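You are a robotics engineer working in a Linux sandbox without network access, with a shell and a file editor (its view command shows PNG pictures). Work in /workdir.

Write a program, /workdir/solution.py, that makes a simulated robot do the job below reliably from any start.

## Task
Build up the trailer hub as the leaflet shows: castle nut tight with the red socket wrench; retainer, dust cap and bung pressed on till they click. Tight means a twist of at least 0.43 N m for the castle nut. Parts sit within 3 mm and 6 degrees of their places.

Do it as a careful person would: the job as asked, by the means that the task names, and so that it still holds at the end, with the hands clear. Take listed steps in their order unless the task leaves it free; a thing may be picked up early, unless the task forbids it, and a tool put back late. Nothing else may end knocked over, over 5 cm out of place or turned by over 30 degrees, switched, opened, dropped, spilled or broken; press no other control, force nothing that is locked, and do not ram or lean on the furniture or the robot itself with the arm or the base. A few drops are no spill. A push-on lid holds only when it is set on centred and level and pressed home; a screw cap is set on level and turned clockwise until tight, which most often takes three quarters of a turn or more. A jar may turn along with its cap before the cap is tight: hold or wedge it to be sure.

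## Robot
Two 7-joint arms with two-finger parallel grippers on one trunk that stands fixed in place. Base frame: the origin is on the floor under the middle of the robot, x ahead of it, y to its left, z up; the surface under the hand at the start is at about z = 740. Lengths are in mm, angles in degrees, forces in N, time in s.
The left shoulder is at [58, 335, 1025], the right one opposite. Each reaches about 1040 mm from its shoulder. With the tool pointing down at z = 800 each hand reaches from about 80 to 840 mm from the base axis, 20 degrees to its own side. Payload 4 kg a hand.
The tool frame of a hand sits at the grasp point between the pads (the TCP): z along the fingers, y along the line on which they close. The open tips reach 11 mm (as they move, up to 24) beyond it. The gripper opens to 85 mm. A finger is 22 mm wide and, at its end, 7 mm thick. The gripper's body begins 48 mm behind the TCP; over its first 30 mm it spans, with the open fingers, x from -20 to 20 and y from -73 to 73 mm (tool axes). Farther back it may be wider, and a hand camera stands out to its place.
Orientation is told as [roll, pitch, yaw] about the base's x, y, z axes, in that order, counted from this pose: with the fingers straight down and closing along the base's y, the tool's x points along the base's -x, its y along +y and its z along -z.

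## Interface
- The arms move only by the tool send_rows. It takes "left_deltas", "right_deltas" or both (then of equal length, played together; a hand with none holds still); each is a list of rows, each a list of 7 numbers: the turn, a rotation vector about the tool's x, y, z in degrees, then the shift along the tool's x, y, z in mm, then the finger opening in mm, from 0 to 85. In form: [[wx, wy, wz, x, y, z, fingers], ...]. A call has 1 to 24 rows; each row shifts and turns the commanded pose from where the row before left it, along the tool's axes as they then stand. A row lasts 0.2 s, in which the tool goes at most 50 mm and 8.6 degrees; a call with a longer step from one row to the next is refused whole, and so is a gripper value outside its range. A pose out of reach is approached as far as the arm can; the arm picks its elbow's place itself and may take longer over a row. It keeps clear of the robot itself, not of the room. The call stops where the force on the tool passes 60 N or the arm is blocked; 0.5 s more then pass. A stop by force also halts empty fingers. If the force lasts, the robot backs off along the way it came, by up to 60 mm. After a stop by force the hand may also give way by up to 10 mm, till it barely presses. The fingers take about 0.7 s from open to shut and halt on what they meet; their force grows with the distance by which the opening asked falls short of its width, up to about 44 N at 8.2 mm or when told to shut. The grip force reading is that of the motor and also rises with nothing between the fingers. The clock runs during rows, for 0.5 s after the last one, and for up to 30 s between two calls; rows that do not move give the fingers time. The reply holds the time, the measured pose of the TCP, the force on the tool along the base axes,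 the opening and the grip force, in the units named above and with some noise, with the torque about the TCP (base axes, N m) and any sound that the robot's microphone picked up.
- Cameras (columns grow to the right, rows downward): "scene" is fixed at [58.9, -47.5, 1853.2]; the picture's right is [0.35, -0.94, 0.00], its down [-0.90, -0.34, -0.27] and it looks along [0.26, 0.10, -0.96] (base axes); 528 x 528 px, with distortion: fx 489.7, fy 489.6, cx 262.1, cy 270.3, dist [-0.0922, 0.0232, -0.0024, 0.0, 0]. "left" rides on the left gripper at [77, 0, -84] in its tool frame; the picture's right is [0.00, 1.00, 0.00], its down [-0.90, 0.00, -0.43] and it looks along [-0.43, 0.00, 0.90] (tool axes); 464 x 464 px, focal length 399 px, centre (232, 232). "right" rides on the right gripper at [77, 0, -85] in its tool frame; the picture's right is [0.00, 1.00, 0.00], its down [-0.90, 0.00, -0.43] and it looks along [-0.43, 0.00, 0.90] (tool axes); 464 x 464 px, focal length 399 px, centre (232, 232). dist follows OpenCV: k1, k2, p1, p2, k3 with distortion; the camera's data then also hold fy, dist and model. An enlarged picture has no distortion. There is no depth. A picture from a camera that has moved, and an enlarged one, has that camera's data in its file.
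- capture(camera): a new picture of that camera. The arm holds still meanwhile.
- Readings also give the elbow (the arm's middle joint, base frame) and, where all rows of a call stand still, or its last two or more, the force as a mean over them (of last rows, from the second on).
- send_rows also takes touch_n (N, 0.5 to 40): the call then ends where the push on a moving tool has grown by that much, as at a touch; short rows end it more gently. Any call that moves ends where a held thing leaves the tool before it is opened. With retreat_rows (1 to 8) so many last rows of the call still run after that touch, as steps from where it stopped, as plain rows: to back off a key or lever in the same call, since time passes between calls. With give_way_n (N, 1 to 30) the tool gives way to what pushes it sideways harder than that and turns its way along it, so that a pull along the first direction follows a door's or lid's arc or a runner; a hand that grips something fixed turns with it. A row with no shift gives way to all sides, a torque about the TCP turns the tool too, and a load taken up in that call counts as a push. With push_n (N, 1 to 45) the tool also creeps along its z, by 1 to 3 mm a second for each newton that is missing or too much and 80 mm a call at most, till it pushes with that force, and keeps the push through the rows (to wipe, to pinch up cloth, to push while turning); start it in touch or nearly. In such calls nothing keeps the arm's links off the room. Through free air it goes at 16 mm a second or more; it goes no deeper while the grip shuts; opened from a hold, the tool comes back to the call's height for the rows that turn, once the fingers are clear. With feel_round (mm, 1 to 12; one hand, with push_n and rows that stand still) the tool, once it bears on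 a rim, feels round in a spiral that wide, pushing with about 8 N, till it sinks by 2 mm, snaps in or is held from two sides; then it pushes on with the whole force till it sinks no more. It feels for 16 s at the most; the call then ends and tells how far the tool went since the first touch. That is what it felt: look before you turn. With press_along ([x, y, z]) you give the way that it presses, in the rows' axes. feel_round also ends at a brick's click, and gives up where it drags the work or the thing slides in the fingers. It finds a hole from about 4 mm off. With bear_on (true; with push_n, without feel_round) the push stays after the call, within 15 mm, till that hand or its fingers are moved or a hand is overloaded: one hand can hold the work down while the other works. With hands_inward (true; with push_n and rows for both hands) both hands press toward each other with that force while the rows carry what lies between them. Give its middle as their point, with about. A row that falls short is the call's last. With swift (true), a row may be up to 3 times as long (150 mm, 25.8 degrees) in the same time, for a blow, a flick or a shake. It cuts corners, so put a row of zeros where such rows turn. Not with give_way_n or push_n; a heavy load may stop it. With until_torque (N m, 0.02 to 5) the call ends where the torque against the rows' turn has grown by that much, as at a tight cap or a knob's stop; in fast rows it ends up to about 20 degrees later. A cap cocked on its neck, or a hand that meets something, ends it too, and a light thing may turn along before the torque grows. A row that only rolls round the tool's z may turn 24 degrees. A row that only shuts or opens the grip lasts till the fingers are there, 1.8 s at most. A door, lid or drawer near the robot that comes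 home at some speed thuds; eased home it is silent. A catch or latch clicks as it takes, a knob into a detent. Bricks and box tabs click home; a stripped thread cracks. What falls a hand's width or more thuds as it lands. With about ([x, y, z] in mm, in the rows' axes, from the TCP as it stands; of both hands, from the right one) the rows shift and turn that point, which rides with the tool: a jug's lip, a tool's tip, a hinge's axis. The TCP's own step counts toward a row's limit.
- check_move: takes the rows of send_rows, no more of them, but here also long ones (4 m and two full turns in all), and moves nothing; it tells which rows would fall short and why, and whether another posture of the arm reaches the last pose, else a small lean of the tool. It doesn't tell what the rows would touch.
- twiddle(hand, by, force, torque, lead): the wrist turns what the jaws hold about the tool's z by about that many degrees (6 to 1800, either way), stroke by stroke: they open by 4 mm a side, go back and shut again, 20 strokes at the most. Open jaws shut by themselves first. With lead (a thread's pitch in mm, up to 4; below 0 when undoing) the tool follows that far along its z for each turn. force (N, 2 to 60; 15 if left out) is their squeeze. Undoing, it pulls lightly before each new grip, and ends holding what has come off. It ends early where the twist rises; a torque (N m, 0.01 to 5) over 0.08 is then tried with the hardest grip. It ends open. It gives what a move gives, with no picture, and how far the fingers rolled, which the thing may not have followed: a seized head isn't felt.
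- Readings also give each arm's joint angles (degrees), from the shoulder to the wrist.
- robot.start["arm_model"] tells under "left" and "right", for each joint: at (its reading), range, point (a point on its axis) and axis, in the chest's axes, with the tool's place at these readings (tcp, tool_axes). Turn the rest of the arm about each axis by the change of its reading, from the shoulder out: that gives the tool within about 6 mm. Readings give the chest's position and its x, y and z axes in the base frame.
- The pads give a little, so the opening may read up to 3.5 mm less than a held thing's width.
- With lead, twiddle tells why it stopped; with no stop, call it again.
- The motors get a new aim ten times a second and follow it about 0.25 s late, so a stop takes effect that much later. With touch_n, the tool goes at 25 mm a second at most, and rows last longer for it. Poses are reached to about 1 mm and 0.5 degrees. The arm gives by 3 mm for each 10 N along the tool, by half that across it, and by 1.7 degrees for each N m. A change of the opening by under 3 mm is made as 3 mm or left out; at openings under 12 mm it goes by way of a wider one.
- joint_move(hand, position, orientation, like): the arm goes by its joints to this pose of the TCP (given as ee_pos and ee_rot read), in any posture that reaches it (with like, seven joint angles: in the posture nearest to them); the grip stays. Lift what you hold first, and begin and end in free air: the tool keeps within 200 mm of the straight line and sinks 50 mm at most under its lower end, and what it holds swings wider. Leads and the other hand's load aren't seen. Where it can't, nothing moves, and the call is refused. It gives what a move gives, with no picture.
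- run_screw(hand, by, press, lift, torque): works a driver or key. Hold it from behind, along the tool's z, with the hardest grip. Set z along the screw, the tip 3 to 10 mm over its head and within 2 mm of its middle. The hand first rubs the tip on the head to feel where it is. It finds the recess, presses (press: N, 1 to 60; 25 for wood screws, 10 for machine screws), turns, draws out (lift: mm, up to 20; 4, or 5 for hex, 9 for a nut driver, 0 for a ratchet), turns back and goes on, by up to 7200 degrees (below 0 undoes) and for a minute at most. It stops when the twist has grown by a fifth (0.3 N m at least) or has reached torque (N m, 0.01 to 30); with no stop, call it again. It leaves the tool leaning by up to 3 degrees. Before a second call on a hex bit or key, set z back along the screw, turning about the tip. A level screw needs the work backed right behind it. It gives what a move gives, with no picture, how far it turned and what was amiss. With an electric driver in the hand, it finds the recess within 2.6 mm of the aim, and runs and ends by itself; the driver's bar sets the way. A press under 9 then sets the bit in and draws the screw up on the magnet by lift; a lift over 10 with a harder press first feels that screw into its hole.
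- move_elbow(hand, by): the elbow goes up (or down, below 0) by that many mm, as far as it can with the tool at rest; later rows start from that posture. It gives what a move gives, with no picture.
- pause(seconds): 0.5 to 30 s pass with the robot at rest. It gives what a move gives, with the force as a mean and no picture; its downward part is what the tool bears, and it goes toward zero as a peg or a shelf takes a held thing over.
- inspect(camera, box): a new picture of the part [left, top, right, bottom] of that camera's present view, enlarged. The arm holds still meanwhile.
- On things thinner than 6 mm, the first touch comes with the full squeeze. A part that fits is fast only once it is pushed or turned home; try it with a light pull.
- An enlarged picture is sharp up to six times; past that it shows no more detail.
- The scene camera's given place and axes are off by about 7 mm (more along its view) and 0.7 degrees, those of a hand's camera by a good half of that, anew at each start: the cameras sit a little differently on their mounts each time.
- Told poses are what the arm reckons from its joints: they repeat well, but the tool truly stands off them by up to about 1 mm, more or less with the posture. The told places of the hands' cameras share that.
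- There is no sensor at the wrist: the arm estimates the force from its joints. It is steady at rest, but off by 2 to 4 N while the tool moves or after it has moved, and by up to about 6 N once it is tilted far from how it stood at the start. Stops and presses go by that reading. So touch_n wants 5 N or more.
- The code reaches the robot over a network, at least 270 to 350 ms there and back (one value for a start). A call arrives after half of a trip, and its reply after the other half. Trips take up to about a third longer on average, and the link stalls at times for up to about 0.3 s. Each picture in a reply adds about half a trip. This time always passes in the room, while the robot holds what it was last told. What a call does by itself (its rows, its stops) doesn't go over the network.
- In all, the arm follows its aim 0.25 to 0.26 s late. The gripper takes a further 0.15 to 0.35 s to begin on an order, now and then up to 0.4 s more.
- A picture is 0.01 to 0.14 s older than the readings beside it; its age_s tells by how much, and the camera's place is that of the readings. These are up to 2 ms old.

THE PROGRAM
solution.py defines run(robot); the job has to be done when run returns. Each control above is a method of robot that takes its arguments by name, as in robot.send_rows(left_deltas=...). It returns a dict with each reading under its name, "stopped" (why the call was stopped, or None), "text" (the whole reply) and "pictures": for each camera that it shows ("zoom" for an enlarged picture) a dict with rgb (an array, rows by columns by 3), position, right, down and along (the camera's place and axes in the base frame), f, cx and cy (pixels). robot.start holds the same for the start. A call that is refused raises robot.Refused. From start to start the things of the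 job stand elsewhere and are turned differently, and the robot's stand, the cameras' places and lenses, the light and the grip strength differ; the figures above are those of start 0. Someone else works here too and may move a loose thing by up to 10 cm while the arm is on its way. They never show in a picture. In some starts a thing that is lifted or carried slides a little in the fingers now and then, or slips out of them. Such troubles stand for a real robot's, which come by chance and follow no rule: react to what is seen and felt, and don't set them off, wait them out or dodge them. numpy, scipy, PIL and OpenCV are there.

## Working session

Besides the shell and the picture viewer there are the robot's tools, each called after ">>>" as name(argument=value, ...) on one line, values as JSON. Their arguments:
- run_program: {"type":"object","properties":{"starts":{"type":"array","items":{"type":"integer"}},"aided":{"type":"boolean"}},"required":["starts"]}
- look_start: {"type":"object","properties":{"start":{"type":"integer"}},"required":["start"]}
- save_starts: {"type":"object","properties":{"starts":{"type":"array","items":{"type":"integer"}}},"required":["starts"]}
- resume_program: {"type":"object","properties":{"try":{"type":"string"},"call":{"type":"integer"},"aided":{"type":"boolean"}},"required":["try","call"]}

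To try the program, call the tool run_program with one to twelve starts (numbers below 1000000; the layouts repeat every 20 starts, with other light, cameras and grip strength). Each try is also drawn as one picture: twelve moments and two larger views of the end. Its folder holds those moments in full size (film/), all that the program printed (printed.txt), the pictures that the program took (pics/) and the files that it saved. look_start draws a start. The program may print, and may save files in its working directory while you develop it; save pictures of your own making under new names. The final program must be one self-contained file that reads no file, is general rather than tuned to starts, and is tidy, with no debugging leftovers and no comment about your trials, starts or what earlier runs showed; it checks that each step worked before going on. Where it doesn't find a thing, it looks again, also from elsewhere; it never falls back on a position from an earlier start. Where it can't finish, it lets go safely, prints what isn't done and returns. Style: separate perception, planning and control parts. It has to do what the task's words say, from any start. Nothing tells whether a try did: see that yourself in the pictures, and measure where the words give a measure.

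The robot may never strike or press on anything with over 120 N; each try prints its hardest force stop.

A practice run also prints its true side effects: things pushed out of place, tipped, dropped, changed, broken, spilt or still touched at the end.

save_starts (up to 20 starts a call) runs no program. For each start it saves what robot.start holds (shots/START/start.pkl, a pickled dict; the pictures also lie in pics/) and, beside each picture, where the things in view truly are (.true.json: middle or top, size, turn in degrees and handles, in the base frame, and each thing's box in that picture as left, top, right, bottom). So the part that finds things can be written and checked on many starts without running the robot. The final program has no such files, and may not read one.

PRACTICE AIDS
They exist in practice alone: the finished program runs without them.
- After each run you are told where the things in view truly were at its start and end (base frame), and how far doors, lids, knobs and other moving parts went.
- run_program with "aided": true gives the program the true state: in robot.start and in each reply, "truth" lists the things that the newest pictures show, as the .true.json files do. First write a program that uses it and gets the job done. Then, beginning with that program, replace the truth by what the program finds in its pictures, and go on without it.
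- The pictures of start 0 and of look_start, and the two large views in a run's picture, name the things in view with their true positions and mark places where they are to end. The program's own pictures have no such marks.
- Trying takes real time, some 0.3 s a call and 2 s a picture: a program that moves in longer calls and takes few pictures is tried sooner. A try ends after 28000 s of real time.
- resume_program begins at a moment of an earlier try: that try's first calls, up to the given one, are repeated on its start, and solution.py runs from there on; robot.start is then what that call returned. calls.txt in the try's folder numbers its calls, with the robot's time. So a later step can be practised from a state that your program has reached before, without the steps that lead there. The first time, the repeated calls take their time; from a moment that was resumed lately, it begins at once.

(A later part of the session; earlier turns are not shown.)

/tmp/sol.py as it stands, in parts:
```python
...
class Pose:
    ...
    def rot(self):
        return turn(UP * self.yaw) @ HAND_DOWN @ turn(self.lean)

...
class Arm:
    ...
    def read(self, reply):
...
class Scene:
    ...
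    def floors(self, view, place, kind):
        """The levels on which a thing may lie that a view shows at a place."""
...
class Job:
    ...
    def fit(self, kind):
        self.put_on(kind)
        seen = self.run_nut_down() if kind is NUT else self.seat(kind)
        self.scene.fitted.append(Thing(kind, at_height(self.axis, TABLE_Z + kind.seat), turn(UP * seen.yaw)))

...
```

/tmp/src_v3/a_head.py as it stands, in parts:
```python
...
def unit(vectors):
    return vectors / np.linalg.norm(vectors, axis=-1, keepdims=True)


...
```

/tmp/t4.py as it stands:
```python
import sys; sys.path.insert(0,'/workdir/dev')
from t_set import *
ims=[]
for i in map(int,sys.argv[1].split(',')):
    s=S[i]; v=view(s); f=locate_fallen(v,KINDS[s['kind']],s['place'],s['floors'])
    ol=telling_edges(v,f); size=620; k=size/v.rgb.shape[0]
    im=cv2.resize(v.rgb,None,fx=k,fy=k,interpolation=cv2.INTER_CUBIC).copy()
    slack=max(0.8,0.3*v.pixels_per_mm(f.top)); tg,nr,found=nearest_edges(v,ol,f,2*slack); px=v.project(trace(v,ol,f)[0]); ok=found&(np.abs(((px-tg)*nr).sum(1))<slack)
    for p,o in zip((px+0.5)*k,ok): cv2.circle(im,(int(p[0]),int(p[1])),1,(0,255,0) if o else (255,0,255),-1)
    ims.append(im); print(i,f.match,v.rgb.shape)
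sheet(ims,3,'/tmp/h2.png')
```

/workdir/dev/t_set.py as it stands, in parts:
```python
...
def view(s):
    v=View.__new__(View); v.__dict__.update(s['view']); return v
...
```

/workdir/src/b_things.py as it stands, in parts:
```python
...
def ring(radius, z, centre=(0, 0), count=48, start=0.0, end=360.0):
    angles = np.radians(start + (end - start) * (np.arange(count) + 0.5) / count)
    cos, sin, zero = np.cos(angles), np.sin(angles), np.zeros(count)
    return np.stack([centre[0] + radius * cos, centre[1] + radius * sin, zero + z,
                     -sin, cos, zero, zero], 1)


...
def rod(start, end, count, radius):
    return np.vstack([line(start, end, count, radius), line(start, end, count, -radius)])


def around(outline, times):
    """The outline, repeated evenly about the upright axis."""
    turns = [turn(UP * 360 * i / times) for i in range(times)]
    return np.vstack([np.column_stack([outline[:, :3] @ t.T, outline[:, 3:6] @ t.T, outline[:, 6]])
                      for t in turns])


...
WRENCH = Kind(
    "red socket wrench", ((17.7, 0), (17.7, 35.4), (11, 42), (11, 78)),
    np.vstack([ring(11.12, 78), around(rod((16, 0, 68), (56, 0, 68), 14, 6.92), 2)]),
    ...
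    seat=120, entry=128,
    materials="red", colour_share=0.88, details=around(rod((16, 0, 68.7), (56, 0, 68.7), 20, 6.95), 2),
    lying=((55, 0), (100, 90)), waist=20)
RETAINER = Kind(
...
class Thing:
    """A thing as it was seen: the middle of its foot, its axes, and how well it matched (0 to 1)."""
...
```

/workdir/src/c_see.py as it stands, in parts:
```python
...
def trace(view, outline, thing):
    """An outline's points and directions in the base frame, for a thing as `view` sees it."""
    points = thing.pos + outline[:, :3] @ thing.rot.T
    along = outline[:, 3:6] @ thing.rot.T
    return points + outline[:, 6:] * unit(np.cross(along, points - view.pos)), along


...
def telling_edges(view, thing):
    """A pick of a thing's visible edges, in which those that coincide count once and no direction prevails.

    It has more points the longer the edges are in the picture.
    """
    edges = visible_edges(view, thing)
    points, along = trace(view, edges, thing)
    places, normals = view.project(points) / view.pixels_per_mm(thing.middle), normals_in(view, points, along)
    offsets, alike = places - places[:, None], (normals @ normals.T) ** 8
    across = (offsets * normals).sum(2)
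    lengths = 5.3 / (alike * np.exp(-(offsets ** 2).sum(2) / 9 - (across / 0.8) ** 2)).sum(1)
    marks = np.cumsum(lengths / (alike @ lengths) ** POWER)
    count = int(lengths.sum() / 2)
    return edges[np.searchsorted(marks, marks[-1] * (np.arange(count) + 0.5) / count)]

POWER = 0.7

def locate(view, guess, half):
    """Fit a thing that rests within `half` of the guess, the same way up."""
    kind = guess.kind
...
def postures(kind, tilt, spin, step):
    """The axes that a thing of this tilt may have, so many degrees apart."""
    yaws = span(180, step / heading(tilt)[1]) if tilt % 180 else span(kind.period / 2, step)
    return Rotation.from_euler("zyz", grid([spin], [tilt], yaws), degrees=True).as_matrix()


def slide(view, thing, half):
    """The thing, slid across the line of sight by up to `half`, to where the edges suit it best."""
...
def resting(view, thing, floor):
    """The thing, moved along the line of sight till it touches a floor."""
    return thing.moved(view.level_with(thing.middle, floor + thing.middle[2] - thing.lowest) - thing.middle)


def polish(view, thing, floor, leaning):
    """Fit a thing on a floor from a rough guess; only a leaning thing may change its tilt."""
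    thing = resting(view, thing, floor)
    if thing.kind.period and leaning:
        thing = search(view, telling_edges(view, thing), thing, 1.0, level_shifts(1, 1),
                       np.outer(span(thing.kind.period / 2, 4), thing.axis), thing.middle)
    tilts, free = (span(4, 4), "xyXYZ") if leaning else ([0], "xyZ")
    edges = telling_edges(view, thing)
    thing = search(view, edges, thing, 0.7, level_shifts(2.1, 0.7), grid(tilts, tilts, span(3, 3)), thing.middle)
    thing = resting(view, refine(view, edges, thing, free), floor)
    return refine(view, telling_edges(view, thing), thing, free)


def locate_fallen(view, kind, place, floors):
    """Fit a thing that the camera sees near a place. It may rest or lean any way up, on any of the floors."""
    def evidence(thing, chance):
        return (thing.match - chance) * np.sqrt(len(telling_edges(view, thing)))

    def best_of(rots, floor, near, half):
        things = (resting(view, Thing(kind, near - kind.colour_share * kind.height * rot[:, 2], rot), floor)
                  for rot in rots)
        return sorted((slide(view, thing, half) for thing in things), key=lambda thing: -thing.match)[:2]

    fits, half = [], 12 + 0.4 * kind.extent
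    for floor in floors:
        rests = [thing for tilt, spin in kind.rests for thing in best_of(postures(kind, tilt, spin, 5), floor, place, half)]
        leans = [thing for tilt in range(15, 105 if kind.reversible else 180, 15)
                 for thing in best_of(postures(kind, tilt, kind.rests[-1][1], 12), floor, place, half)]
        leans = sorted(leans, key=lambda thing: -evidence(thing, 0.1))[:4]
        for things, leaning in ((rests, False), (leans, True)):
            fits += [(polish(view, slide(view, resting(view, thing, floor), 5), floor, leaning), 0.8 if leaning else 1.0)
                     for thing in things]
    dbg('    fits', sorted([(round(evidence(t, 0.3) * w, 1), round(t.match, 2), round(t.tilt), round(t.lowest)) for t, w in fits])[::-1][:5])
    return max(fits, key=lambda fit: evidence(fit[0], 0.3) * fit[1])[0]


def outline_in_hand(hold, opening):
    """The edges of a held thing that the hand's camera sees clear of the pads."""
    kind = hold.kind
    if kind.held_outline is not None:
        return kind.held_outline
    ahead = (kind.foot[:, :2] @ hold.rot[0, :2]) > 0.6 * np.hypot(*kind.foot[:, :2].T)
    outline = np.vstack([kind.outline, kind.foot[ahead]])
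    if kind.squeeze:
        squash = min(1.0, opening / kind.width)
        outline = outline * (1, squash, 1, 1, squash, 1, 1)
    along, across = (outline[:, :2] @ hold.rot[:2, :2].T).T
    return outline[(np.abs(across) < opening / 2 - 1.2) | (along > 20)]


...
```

View /tmp/h2.png

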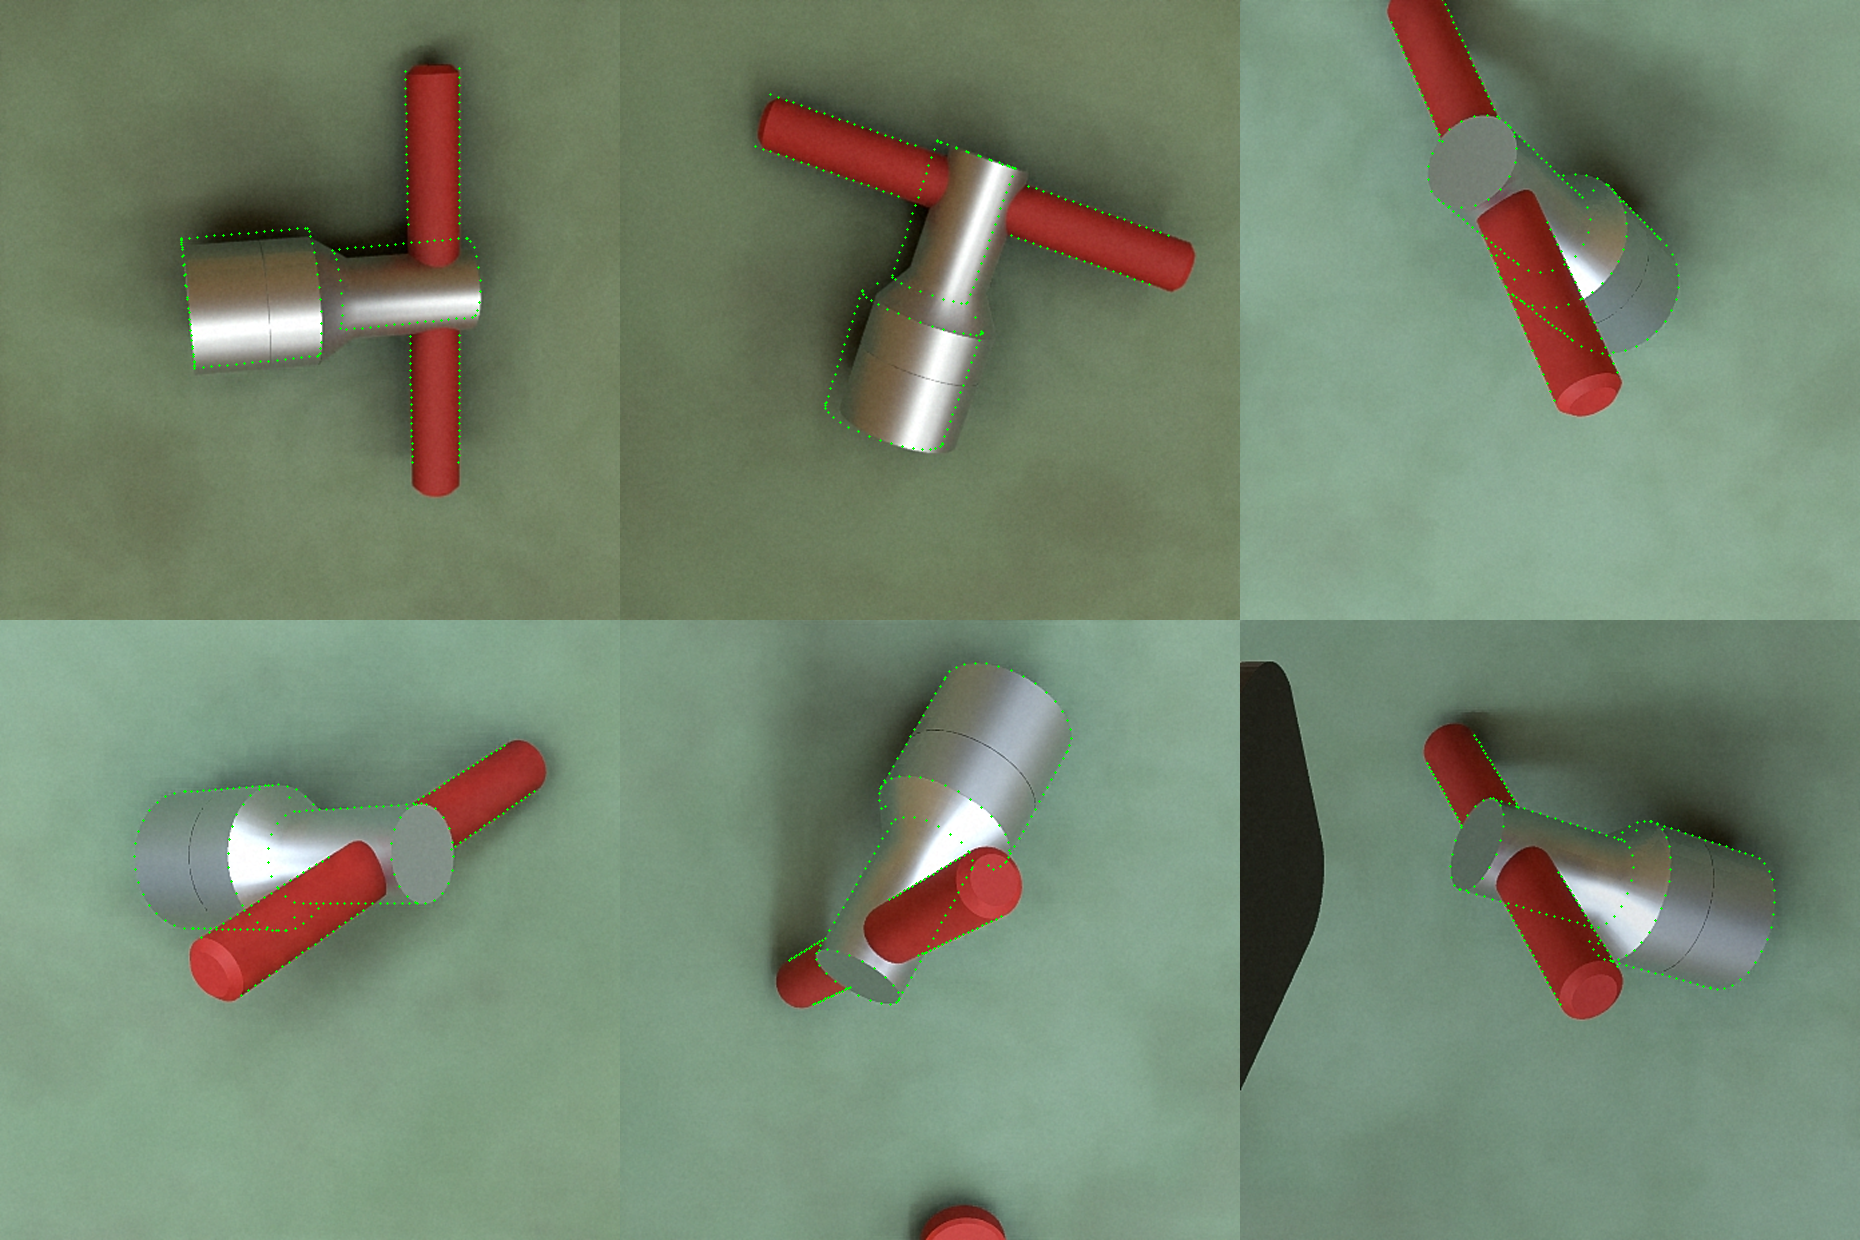

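```bash
cd /workdir; python3 - <<'EOF'
p='src/b_things.py'; s=open(p).read()
s=s.replace('((17.7, 0), (17.7, 35.4), (11, 42), (11, 78))','((17.5, 0), (17.5, 33.8), (11, 40.5), (11, 78))')
s=s.replace('''    materials="red", colour_share=0.88, details=around(rod((16, 0, 68.7), (56, 0, 68.7), 20, 6.95), 2),
    lying=((55, 0), (100, 90)), waist=20)''','''    materials="red", colour_share=0.88, lying=((54.7, 0), (98.4, 85), (98.4, 95)), waist=20,
    details=around(np.vstack([rod((13, 0, 68.1), (57, 0, 68.1), 20, 6.9),
                              ring(5, 60, (68.1, 0), 16)[:, [2, 1, 0, 5, 4, 3, 6]]]), 2))''')
open(p,'w').write(s)

p='src/c_see.py'; s=open(p).read()
s=s.replace('''    return points + outline[:, 6:] * unit(np.cross(along, points - view.pos)), along''','''    return points + outline[:, 6:] * unit(np.cross(along, points - view.pos)), along''')
s=s.replace("** POWER)","** 0.7)").replace("\nPOWER = 0.7\n\n","\n\n")
old=s[s.index('def locate_fallen'):s.index('def outline_in_hand')]
new='''def weighed(view, thing):
    """The thing, with its match made to count for more the longer the edges are that it rests on."""
    return replace(thing, match=0.3 + (thing.match - 0.3) * np.sqrt(len(telling_edges(view, thing)) / 100))


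def locate_fallen(view, kind, place, floors):
    """Fit a thing that the camera sees near a place. It may rest or lean any way up, on any of the floors."""
    def best_of(rots, floor):
        things = (Thing(kind, place - kind.colour_share * kind.height * rot[:, 2], rot) for rot in rots)
        things = (slide(view, resting(view, thing, floor), 12 + 0.4 * kind.extent) for thing in things)
        return sorted(things, key=lambda thing: -thing.match)[:2]

    fits = []
    for floor in floors:
        rests = [thing for tilt, spin in kind.rests for thing in best_of(postures(kind, tilt, spin, 5), floor)]
        leans = [thing for tilt in range(15, 105 if kind.reversible else 180, 15)
                 for thing in best_of(postures(kind, tilt, kind.rests[-1][1], 12), floor)]
        leans = sorted(leans, key=lambda thing: -thing.match)[:4]
        fits += [(weighed(view, polish(view, thing, floor, False)), 1.0) for thing in rests]
        fits += [(weighed(view, polish(view, thing, floor, True)), 0.8) for thing in leans]
    dbg('    fits', sorted([(round((t.match - 0.3) * w, 2), round(t.match, 2), round(t.tilt), round(t.lowest)) for t, w in fits])[::-1][:5])
    return max(fits, key=lambda fit: (fit[0].match - 0.3) * fit[1])[0]


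'''
s=s.replace(old,new)
s=s.replace('''    thing = resting(view, thing, floor)
    if thing.kind.period and leaning:''','''    thing = resting(view, slide(view, resting(view, thing, floor), 5), floor)
    if thing.kind.period and leaning:''')
open(p,'w').write(s)
p='src/a_head.py'; s=open(p).read()
s=s.replace("return vectors / np.linalg.norm(vectors, axis=-1, keepdims=True)","return vectors / (np.linalg.norm(vectors, axis=-1, keepdims=True) + 1e-12)")
open(p,'w').write(s)
EOF
dev/build.sh; cd dev; export OMP_NUM_THREADS=1 OPENBLAS_NUM_THREADS=1; python3 /tmp/t4.py 282,283,124,127,264,50; python3 t_set.py pos red,grease,dust,rubber
```

```text
282 0.9782394650341608 (464, 464, 3)
283 0.5448432324346649 (464, 464, 3)
124 0.8998378159181075 (464, 464, 3)
127 1.0104397634805125 (464, 464, 3)
264 0.5773241706959095 (464, 464, 3)
50 0.7323693366130897 (464, 464, 3)
38 040 grease se 130 m 0.67 tilt 90 / 90 [ 1.  -0.3  0.7] 1.5s
39 040 grease se 160 m 0.74 tilt 89 / 90 [0.5 0.4 0.7] 1.5s
40 040 grease se 176 m 0.69 tilt 90 / 90 [0.3 0.7 0.7] 1.5s
41 040 grease se 228 m 0.72 tilt 89 / 90 [0.6 0.6 0.7] 1.5s
42 040 grease se 240 m 0.74 tilt 90 / 90 [0.4 0.4 0.7] 1.5s
43 040 grease se 290 m 1.09 tilt 0 / 0 [-0.6  0.2  0. ] 1.5s
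44 040 grease se 341 m 0.75 tilt 89 / 90 [-0.4  0.9  0.9] 1.6s
45 040 grease se 353 m 0.71 tilt 90 / 90 [-0.7  0.5  0.7] 1.4s
46 040 grease se 406 m 1.07 tilt 0 / 90 [ -1.7   1.2 -20. ] 1.6s
49 040 grease se 493 m 0.75 tilt 89 / 90 [ 0.3  0.7 -0.2] 1.6s
50 040 grease se 505 m 0.73 tilt 90 / 90 [ 0.1  0.1 -0.3] 1.5s
51 040 grease se 554 m 1.02 tilt 0 / 0 [-0.4  0.4  0. ] 1.5s
115 040 dust cap 2340 m 0.78 tilt 95 / 95 [0.1 0.4 0.3] 3.5s
116 040 dust cap 2350 m 0.67 tilt 95 / 95 [0.7 0.8 0.3] 3.5s
117 040 dust cap 2363 m 0.97 tilt 95 / 95 [0.2 0.9 0.3] 3.5s
118 040 dust cap 2412 m 0.65 tilt 95 / 95 [0.7 0.3 0.3] 3.2s
119 040 dust cap 2464 m 1.10 tilt 0 / 0 [ 0.9  0.2 -0. ] 3.4s
120 040 rubber bu 2556 m 0.63 tilt 0 / 180 [ -15.2  -42.  -110. ] 3.3s
121 040 rubber bu 2585 m 0.71 tilt 15 / 180 [-24.9 -11.3 -98.1] 4.7s
122 040 rubber bu 2614 m 0.97 tilt 44 / 44 [-0.1  0.4  0.4] 1.5s
123 040 rubber bu 2660 m 0.99 tilt 0 / 0 [-0.4  0.6 -0. ] 1.6s
124 040 red socke 2808 m 0.90 tilt 55 / 55 [0.9 0.3 1.8] 6.2s
125 040 red socke 2819 m 0.98 tilt 55 / 55 [0.6 0.2 1.8] 6.0s
126 040 red socke 2833 m 0.91 tilt 55 / 55 [ 0.9 -0.3  1.8] 5.8s
127 040 red socke 2848 m 1.01 tilt 55 / 55 [0.6 0.4 1.8] 6.1s
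128 040 red socke 2857 m 0.96 tilt 55 / 55 [ 0.9 -0.2  1.8] 5.7s
129 040 red socke 2880 m 1.02 tilt 55 / 55 [0.4 0.2 1.8] 5.5s
130 040 red socke 2891 m 0.89 tilt 55 / 55 [-0.1 -0.1  1.8] 5.4s
131 040 red socke 2904 m 0.88 tilt 55 / 55 [0.3 0.4 1.8] 5.5s
132 040 red socke 2922 m 0.61 tilt 55 / 55 [-0.7  0.3  1.8] 5.6s
133 040 red socke 2941 m 0.90 tilt 55 / 55 [0.7 0.8 1.8] 5.5s
134 040 red socke 2950 m 0.91 tilt 55 / 55 [ 0.5 -0.   1.8] 5.6s
135 040 red socke 2959 m 0.84 tilt 55 / 55 [0.8 0.1 1.8] 6.0s
136 040 red socke 2986 m 0.94 tilt 55 / 55 [ 0.8 -0.2  1.8] 5.8s
137 040 red socke 3002 m 0.89 tilt 55 / 55 [0.6 0.5 1.8] 6.0s
138 040 red socke 3012 m 0.10 tilt 180 / 55 [-0.5  3.5  4. ] 5.3s
141 040 grease se 143 m 0.82 tilt 22 / 22 [ 0.2 -0.1 -0.5] 1.5s
142 040 grease se 154 m 0.95 tilt 19 / 22 [-0.1 -1.1 -1. ] 1.6s
144 040 grease se 212 m 1.04 tilt 0 / 0 [0.1 0.4 0. ] 1.4s
254 040 grease se 138 m 0.34 tilt 23 / 159 [ 0.5 -0.7  1.3] 1.5s
255 040 grease se 150 m 0.74 tilt 18 / 159 [ 0.6 -2.6 -0.6] 1.4s
264 037 dust cap 169 m 0.58 tilt 95 / 95  3.3s
265 037 dust cap 172 m 0.93 tilt 95 / 95  3.0s
266 037 dust cap 214 m 0.93 tilt 180 / 180  3.3s
267 037 dust cap 217 m 1.05 tilt 180 / 180  3.2s
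278 038 rubber bu 360 m 0.53 tilt 90 / 90  1.4s
279 038 rubber bu 363 m 0.82 tilt 90 / 90  1.4s
280 038 rubber bu 405 m 1.05 tilt 180 / 180  1.5s
281 038 rubber bu 409 m 1.01 tilt 180 / 180  1.5s
282 038 red socke 560 m 0.98 tilt 98 / 100  6.0s
283 038 red socke 564 m 0.54 tilt 98 / 100  6.1s
```

View /tmp/h2.png

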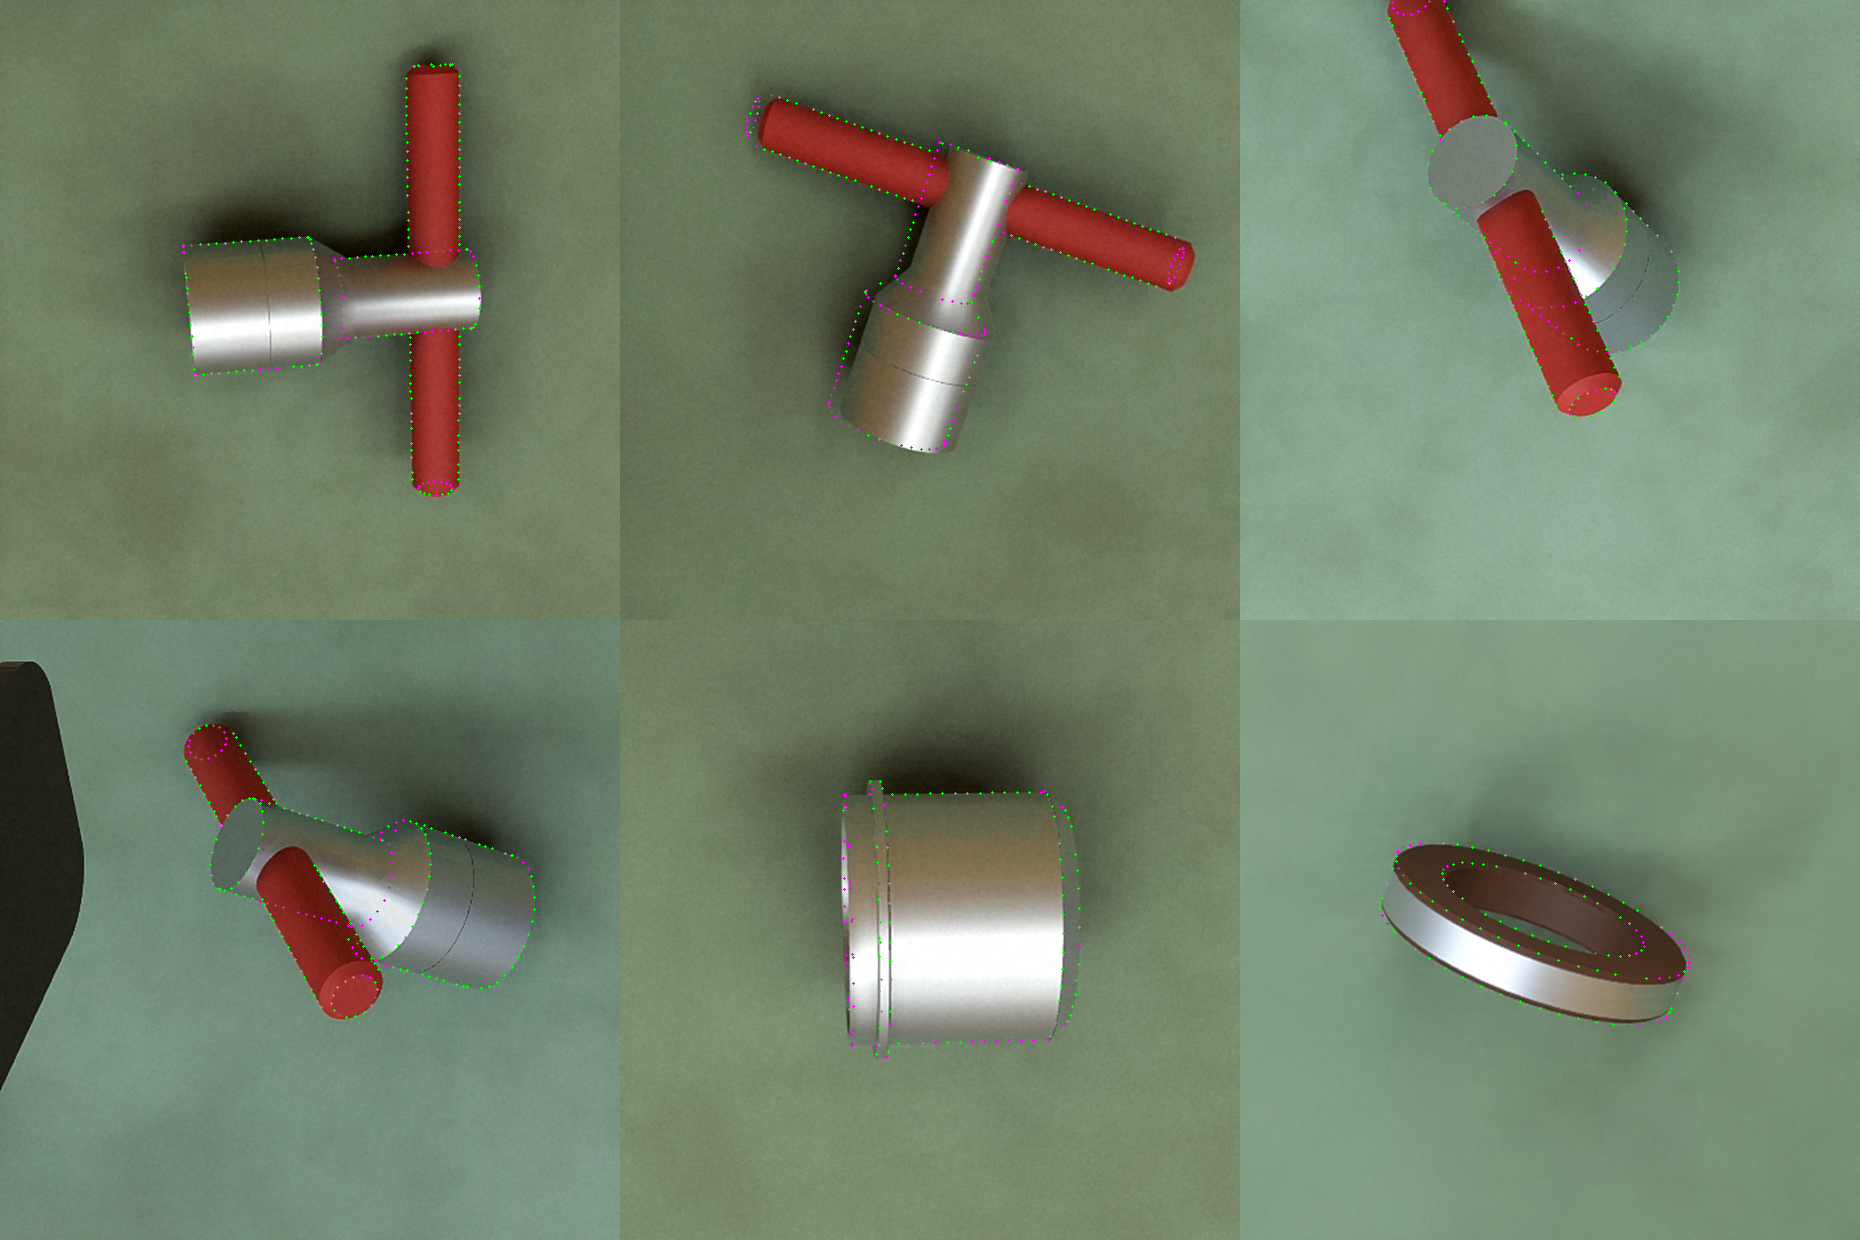

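```bash
cd /workdir; for r in runs/03[3-9]* runs/040*; do awk -v r=$r '/==/{p=$0} /left the tool/{print r, "|", p, "|", prev, "|", $0} {prev=substr($0,1,50)}' $r/dbg.txt 2>/dev/null | grep -v -e 'pressed' | cut -c1-190; done | head -70; sed -n 1,12p runs/040_start0/calls.txt | cut -c1-200
```

```text
runs/033_start0 |   92 == grease seal |  107   close 0.77 e(-0.0 0.1 0.0 t0) moved [ 0.5 - |  119    stop [603.8 178.3 762.9] [-0.3  1.1  0.1] stopped in row 1 (left hand): the held thing le
runs/033_start3 |   91 == grease seal |  105   close 0.82 e(1.6 -0.2 0.0 t0) moved [-0.2 - |  110    stop [372.7  57.9 763. ] [ 0.3 -0.6  0.6] stopped in row 1 (left hand): the held thing le
runs/033_start3 |   91 == grease seal |  151   seen 0.59 over seat 2.0 e(-0.0 1.1 -1.5 t10 |  167    stop [526.4   3.9 823.7] [-2.6  1.4  4.9] stopped in row 1 (left hand): the held thing le
runs/033_start5 |  127 == grease seal |  150   close 0.78 e(1.3 1.0 0.0 t0) moved [-0.1 -0 |  158    stop [306.1 169.2 762.6] [ 0.2 -0.7  0.9] stopped in row 1 (right hand): the held thing l
runs/033_start5 |  230 == large bearing |  293     ['heard: thud'] |  293    stop [374.4 320.  959.4] [ 0.7 -1.8 -1.1] stopped in row 4 (left hand): the held thing left the tool; the command
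runs/033_start6 |  354 == small bearing |  379   gripped [-0.1  0.1  0.4] 38.8 [ 2.1 -1.6  1 |  382    stop [414.8 161.2 900.3] [ 1.7 -2.7 -0.4] stopped in row 4 (left hand): the held thing 
runs/035_start5 |  |  307     ['heard: thud'] |  307    stop [360.  337.8 960. ] [ 1.6 -0.9 -0.8] stopped in row 3 (left hand): the held thing left the tool; the commanded pose is now the 
runs/036_start7 |   88 == large bearing |  138   close 0.99 e(0.5 -0.6 0.6 t0) moved [ 1.5 - |  150    stop [408.1 504.6 768.4] [1.2 1.2 0.9] stopped in row 1 (left hand): the held thing lef
runs/038_start7 |  202 == grease seal |  272 tipped [-0.1 54.  -0. ] [-67.3  84.7 -64.8  6 |  275    stop [576.3 498.4 767. ] [-1.3 -3.6  2.6] stopped in row 10 (left hand): the held thing l
runs/039_start2 |  395 == spindle washer |  417   carry [785, 797, 824, 851, 878, 895, 901, 9 |  420    stop [367.2 -41.6 876.9] [ 1.3 -2.7 -1.4] stopped in row 10 (left hand): the held thin
runs/039_start2 |  395 == spindle washer |  512   close 0.91 e(0.1 -0.2 0.0 t0) moved [-0.3 - |  518    stop [647.6 235.4 767.7] [ 1.5 -0.9  0.2] stopped in row 1 (left hand): the held thing
runs/039_start2 |  395 == spindle washer |  553   carry [785, 785, 785, 785, 785, 797, 850, 8 |  559    stop [460.5  63.4 929.3] [ 1.6 -1.5  0. ] stopped in row 24 (left hand): the held thin
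runs/039_start5 |  205 == large bearing |  230   carry [785, 800, 800, 787, 841, 845, 845, 8 |  234    stop [407.4 118.  849.1] [ 0.1 -0.4  0.2] stopped in row 21 (right hand): the held thin
runs/039_start5 |  205 == large bearing |  321   gripped [-0.1  0.2  0. ] 42.5 [-0.1  0.1  0 |  324    stop [ 471.8 -426.1  794.3] [ 1.8  0.7 -1.8] stopped in row 15 (right hand): the held t
runs/039_start6 |  244 == hub casting |  267   carry [830, 830, 830, 830, 846, 887, 929, 9 |  270    stop [547.6 211.  882.8] [ 1.5 -0.9 -1.3] stopped in row 11 (left hand): the held thing l
runs/040_start0 |   93 == grease seal |  108   close 0.85 e(-0.2 -0.2 0.0 t0) moved [-0.   |  120    stop [604.  178.4 762.9] [0.7 1.  1.7] stopped in row 1 (left hand): the held thing left 
runs/040_start0 |   93 == grease seal |  582   gripped [-0.2  0.9  1.1] 38.8 [-1.6  0.9  4 |  583    stop [530.7 454.  776.2] [-0.8  0.2  0.7] stopped in row 2 (left hand): the held thing le
runs/040_start0 |  666 == large bearing |  801   seen 0.76 over seat 15.7 tilt 0 e(0.1 0.0 - |  824    stop [481.9 150.5 837.2] [-1.9  0.5  3.3] stopped in row 1 (left hand): the held thing 
1 5.5 s send_rows
2 6.9 s send_rows
3 12.6 s send_rows
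4 14.0 s send_rows
5 15.7 s send_rows
6 16.1 s capture
7 17.9 s send_rows
8 18.3 s capture
9 20.5 s send_rows
10 20.8 s capture
11 22.6 s send_rows
12 22.9 s capture
```

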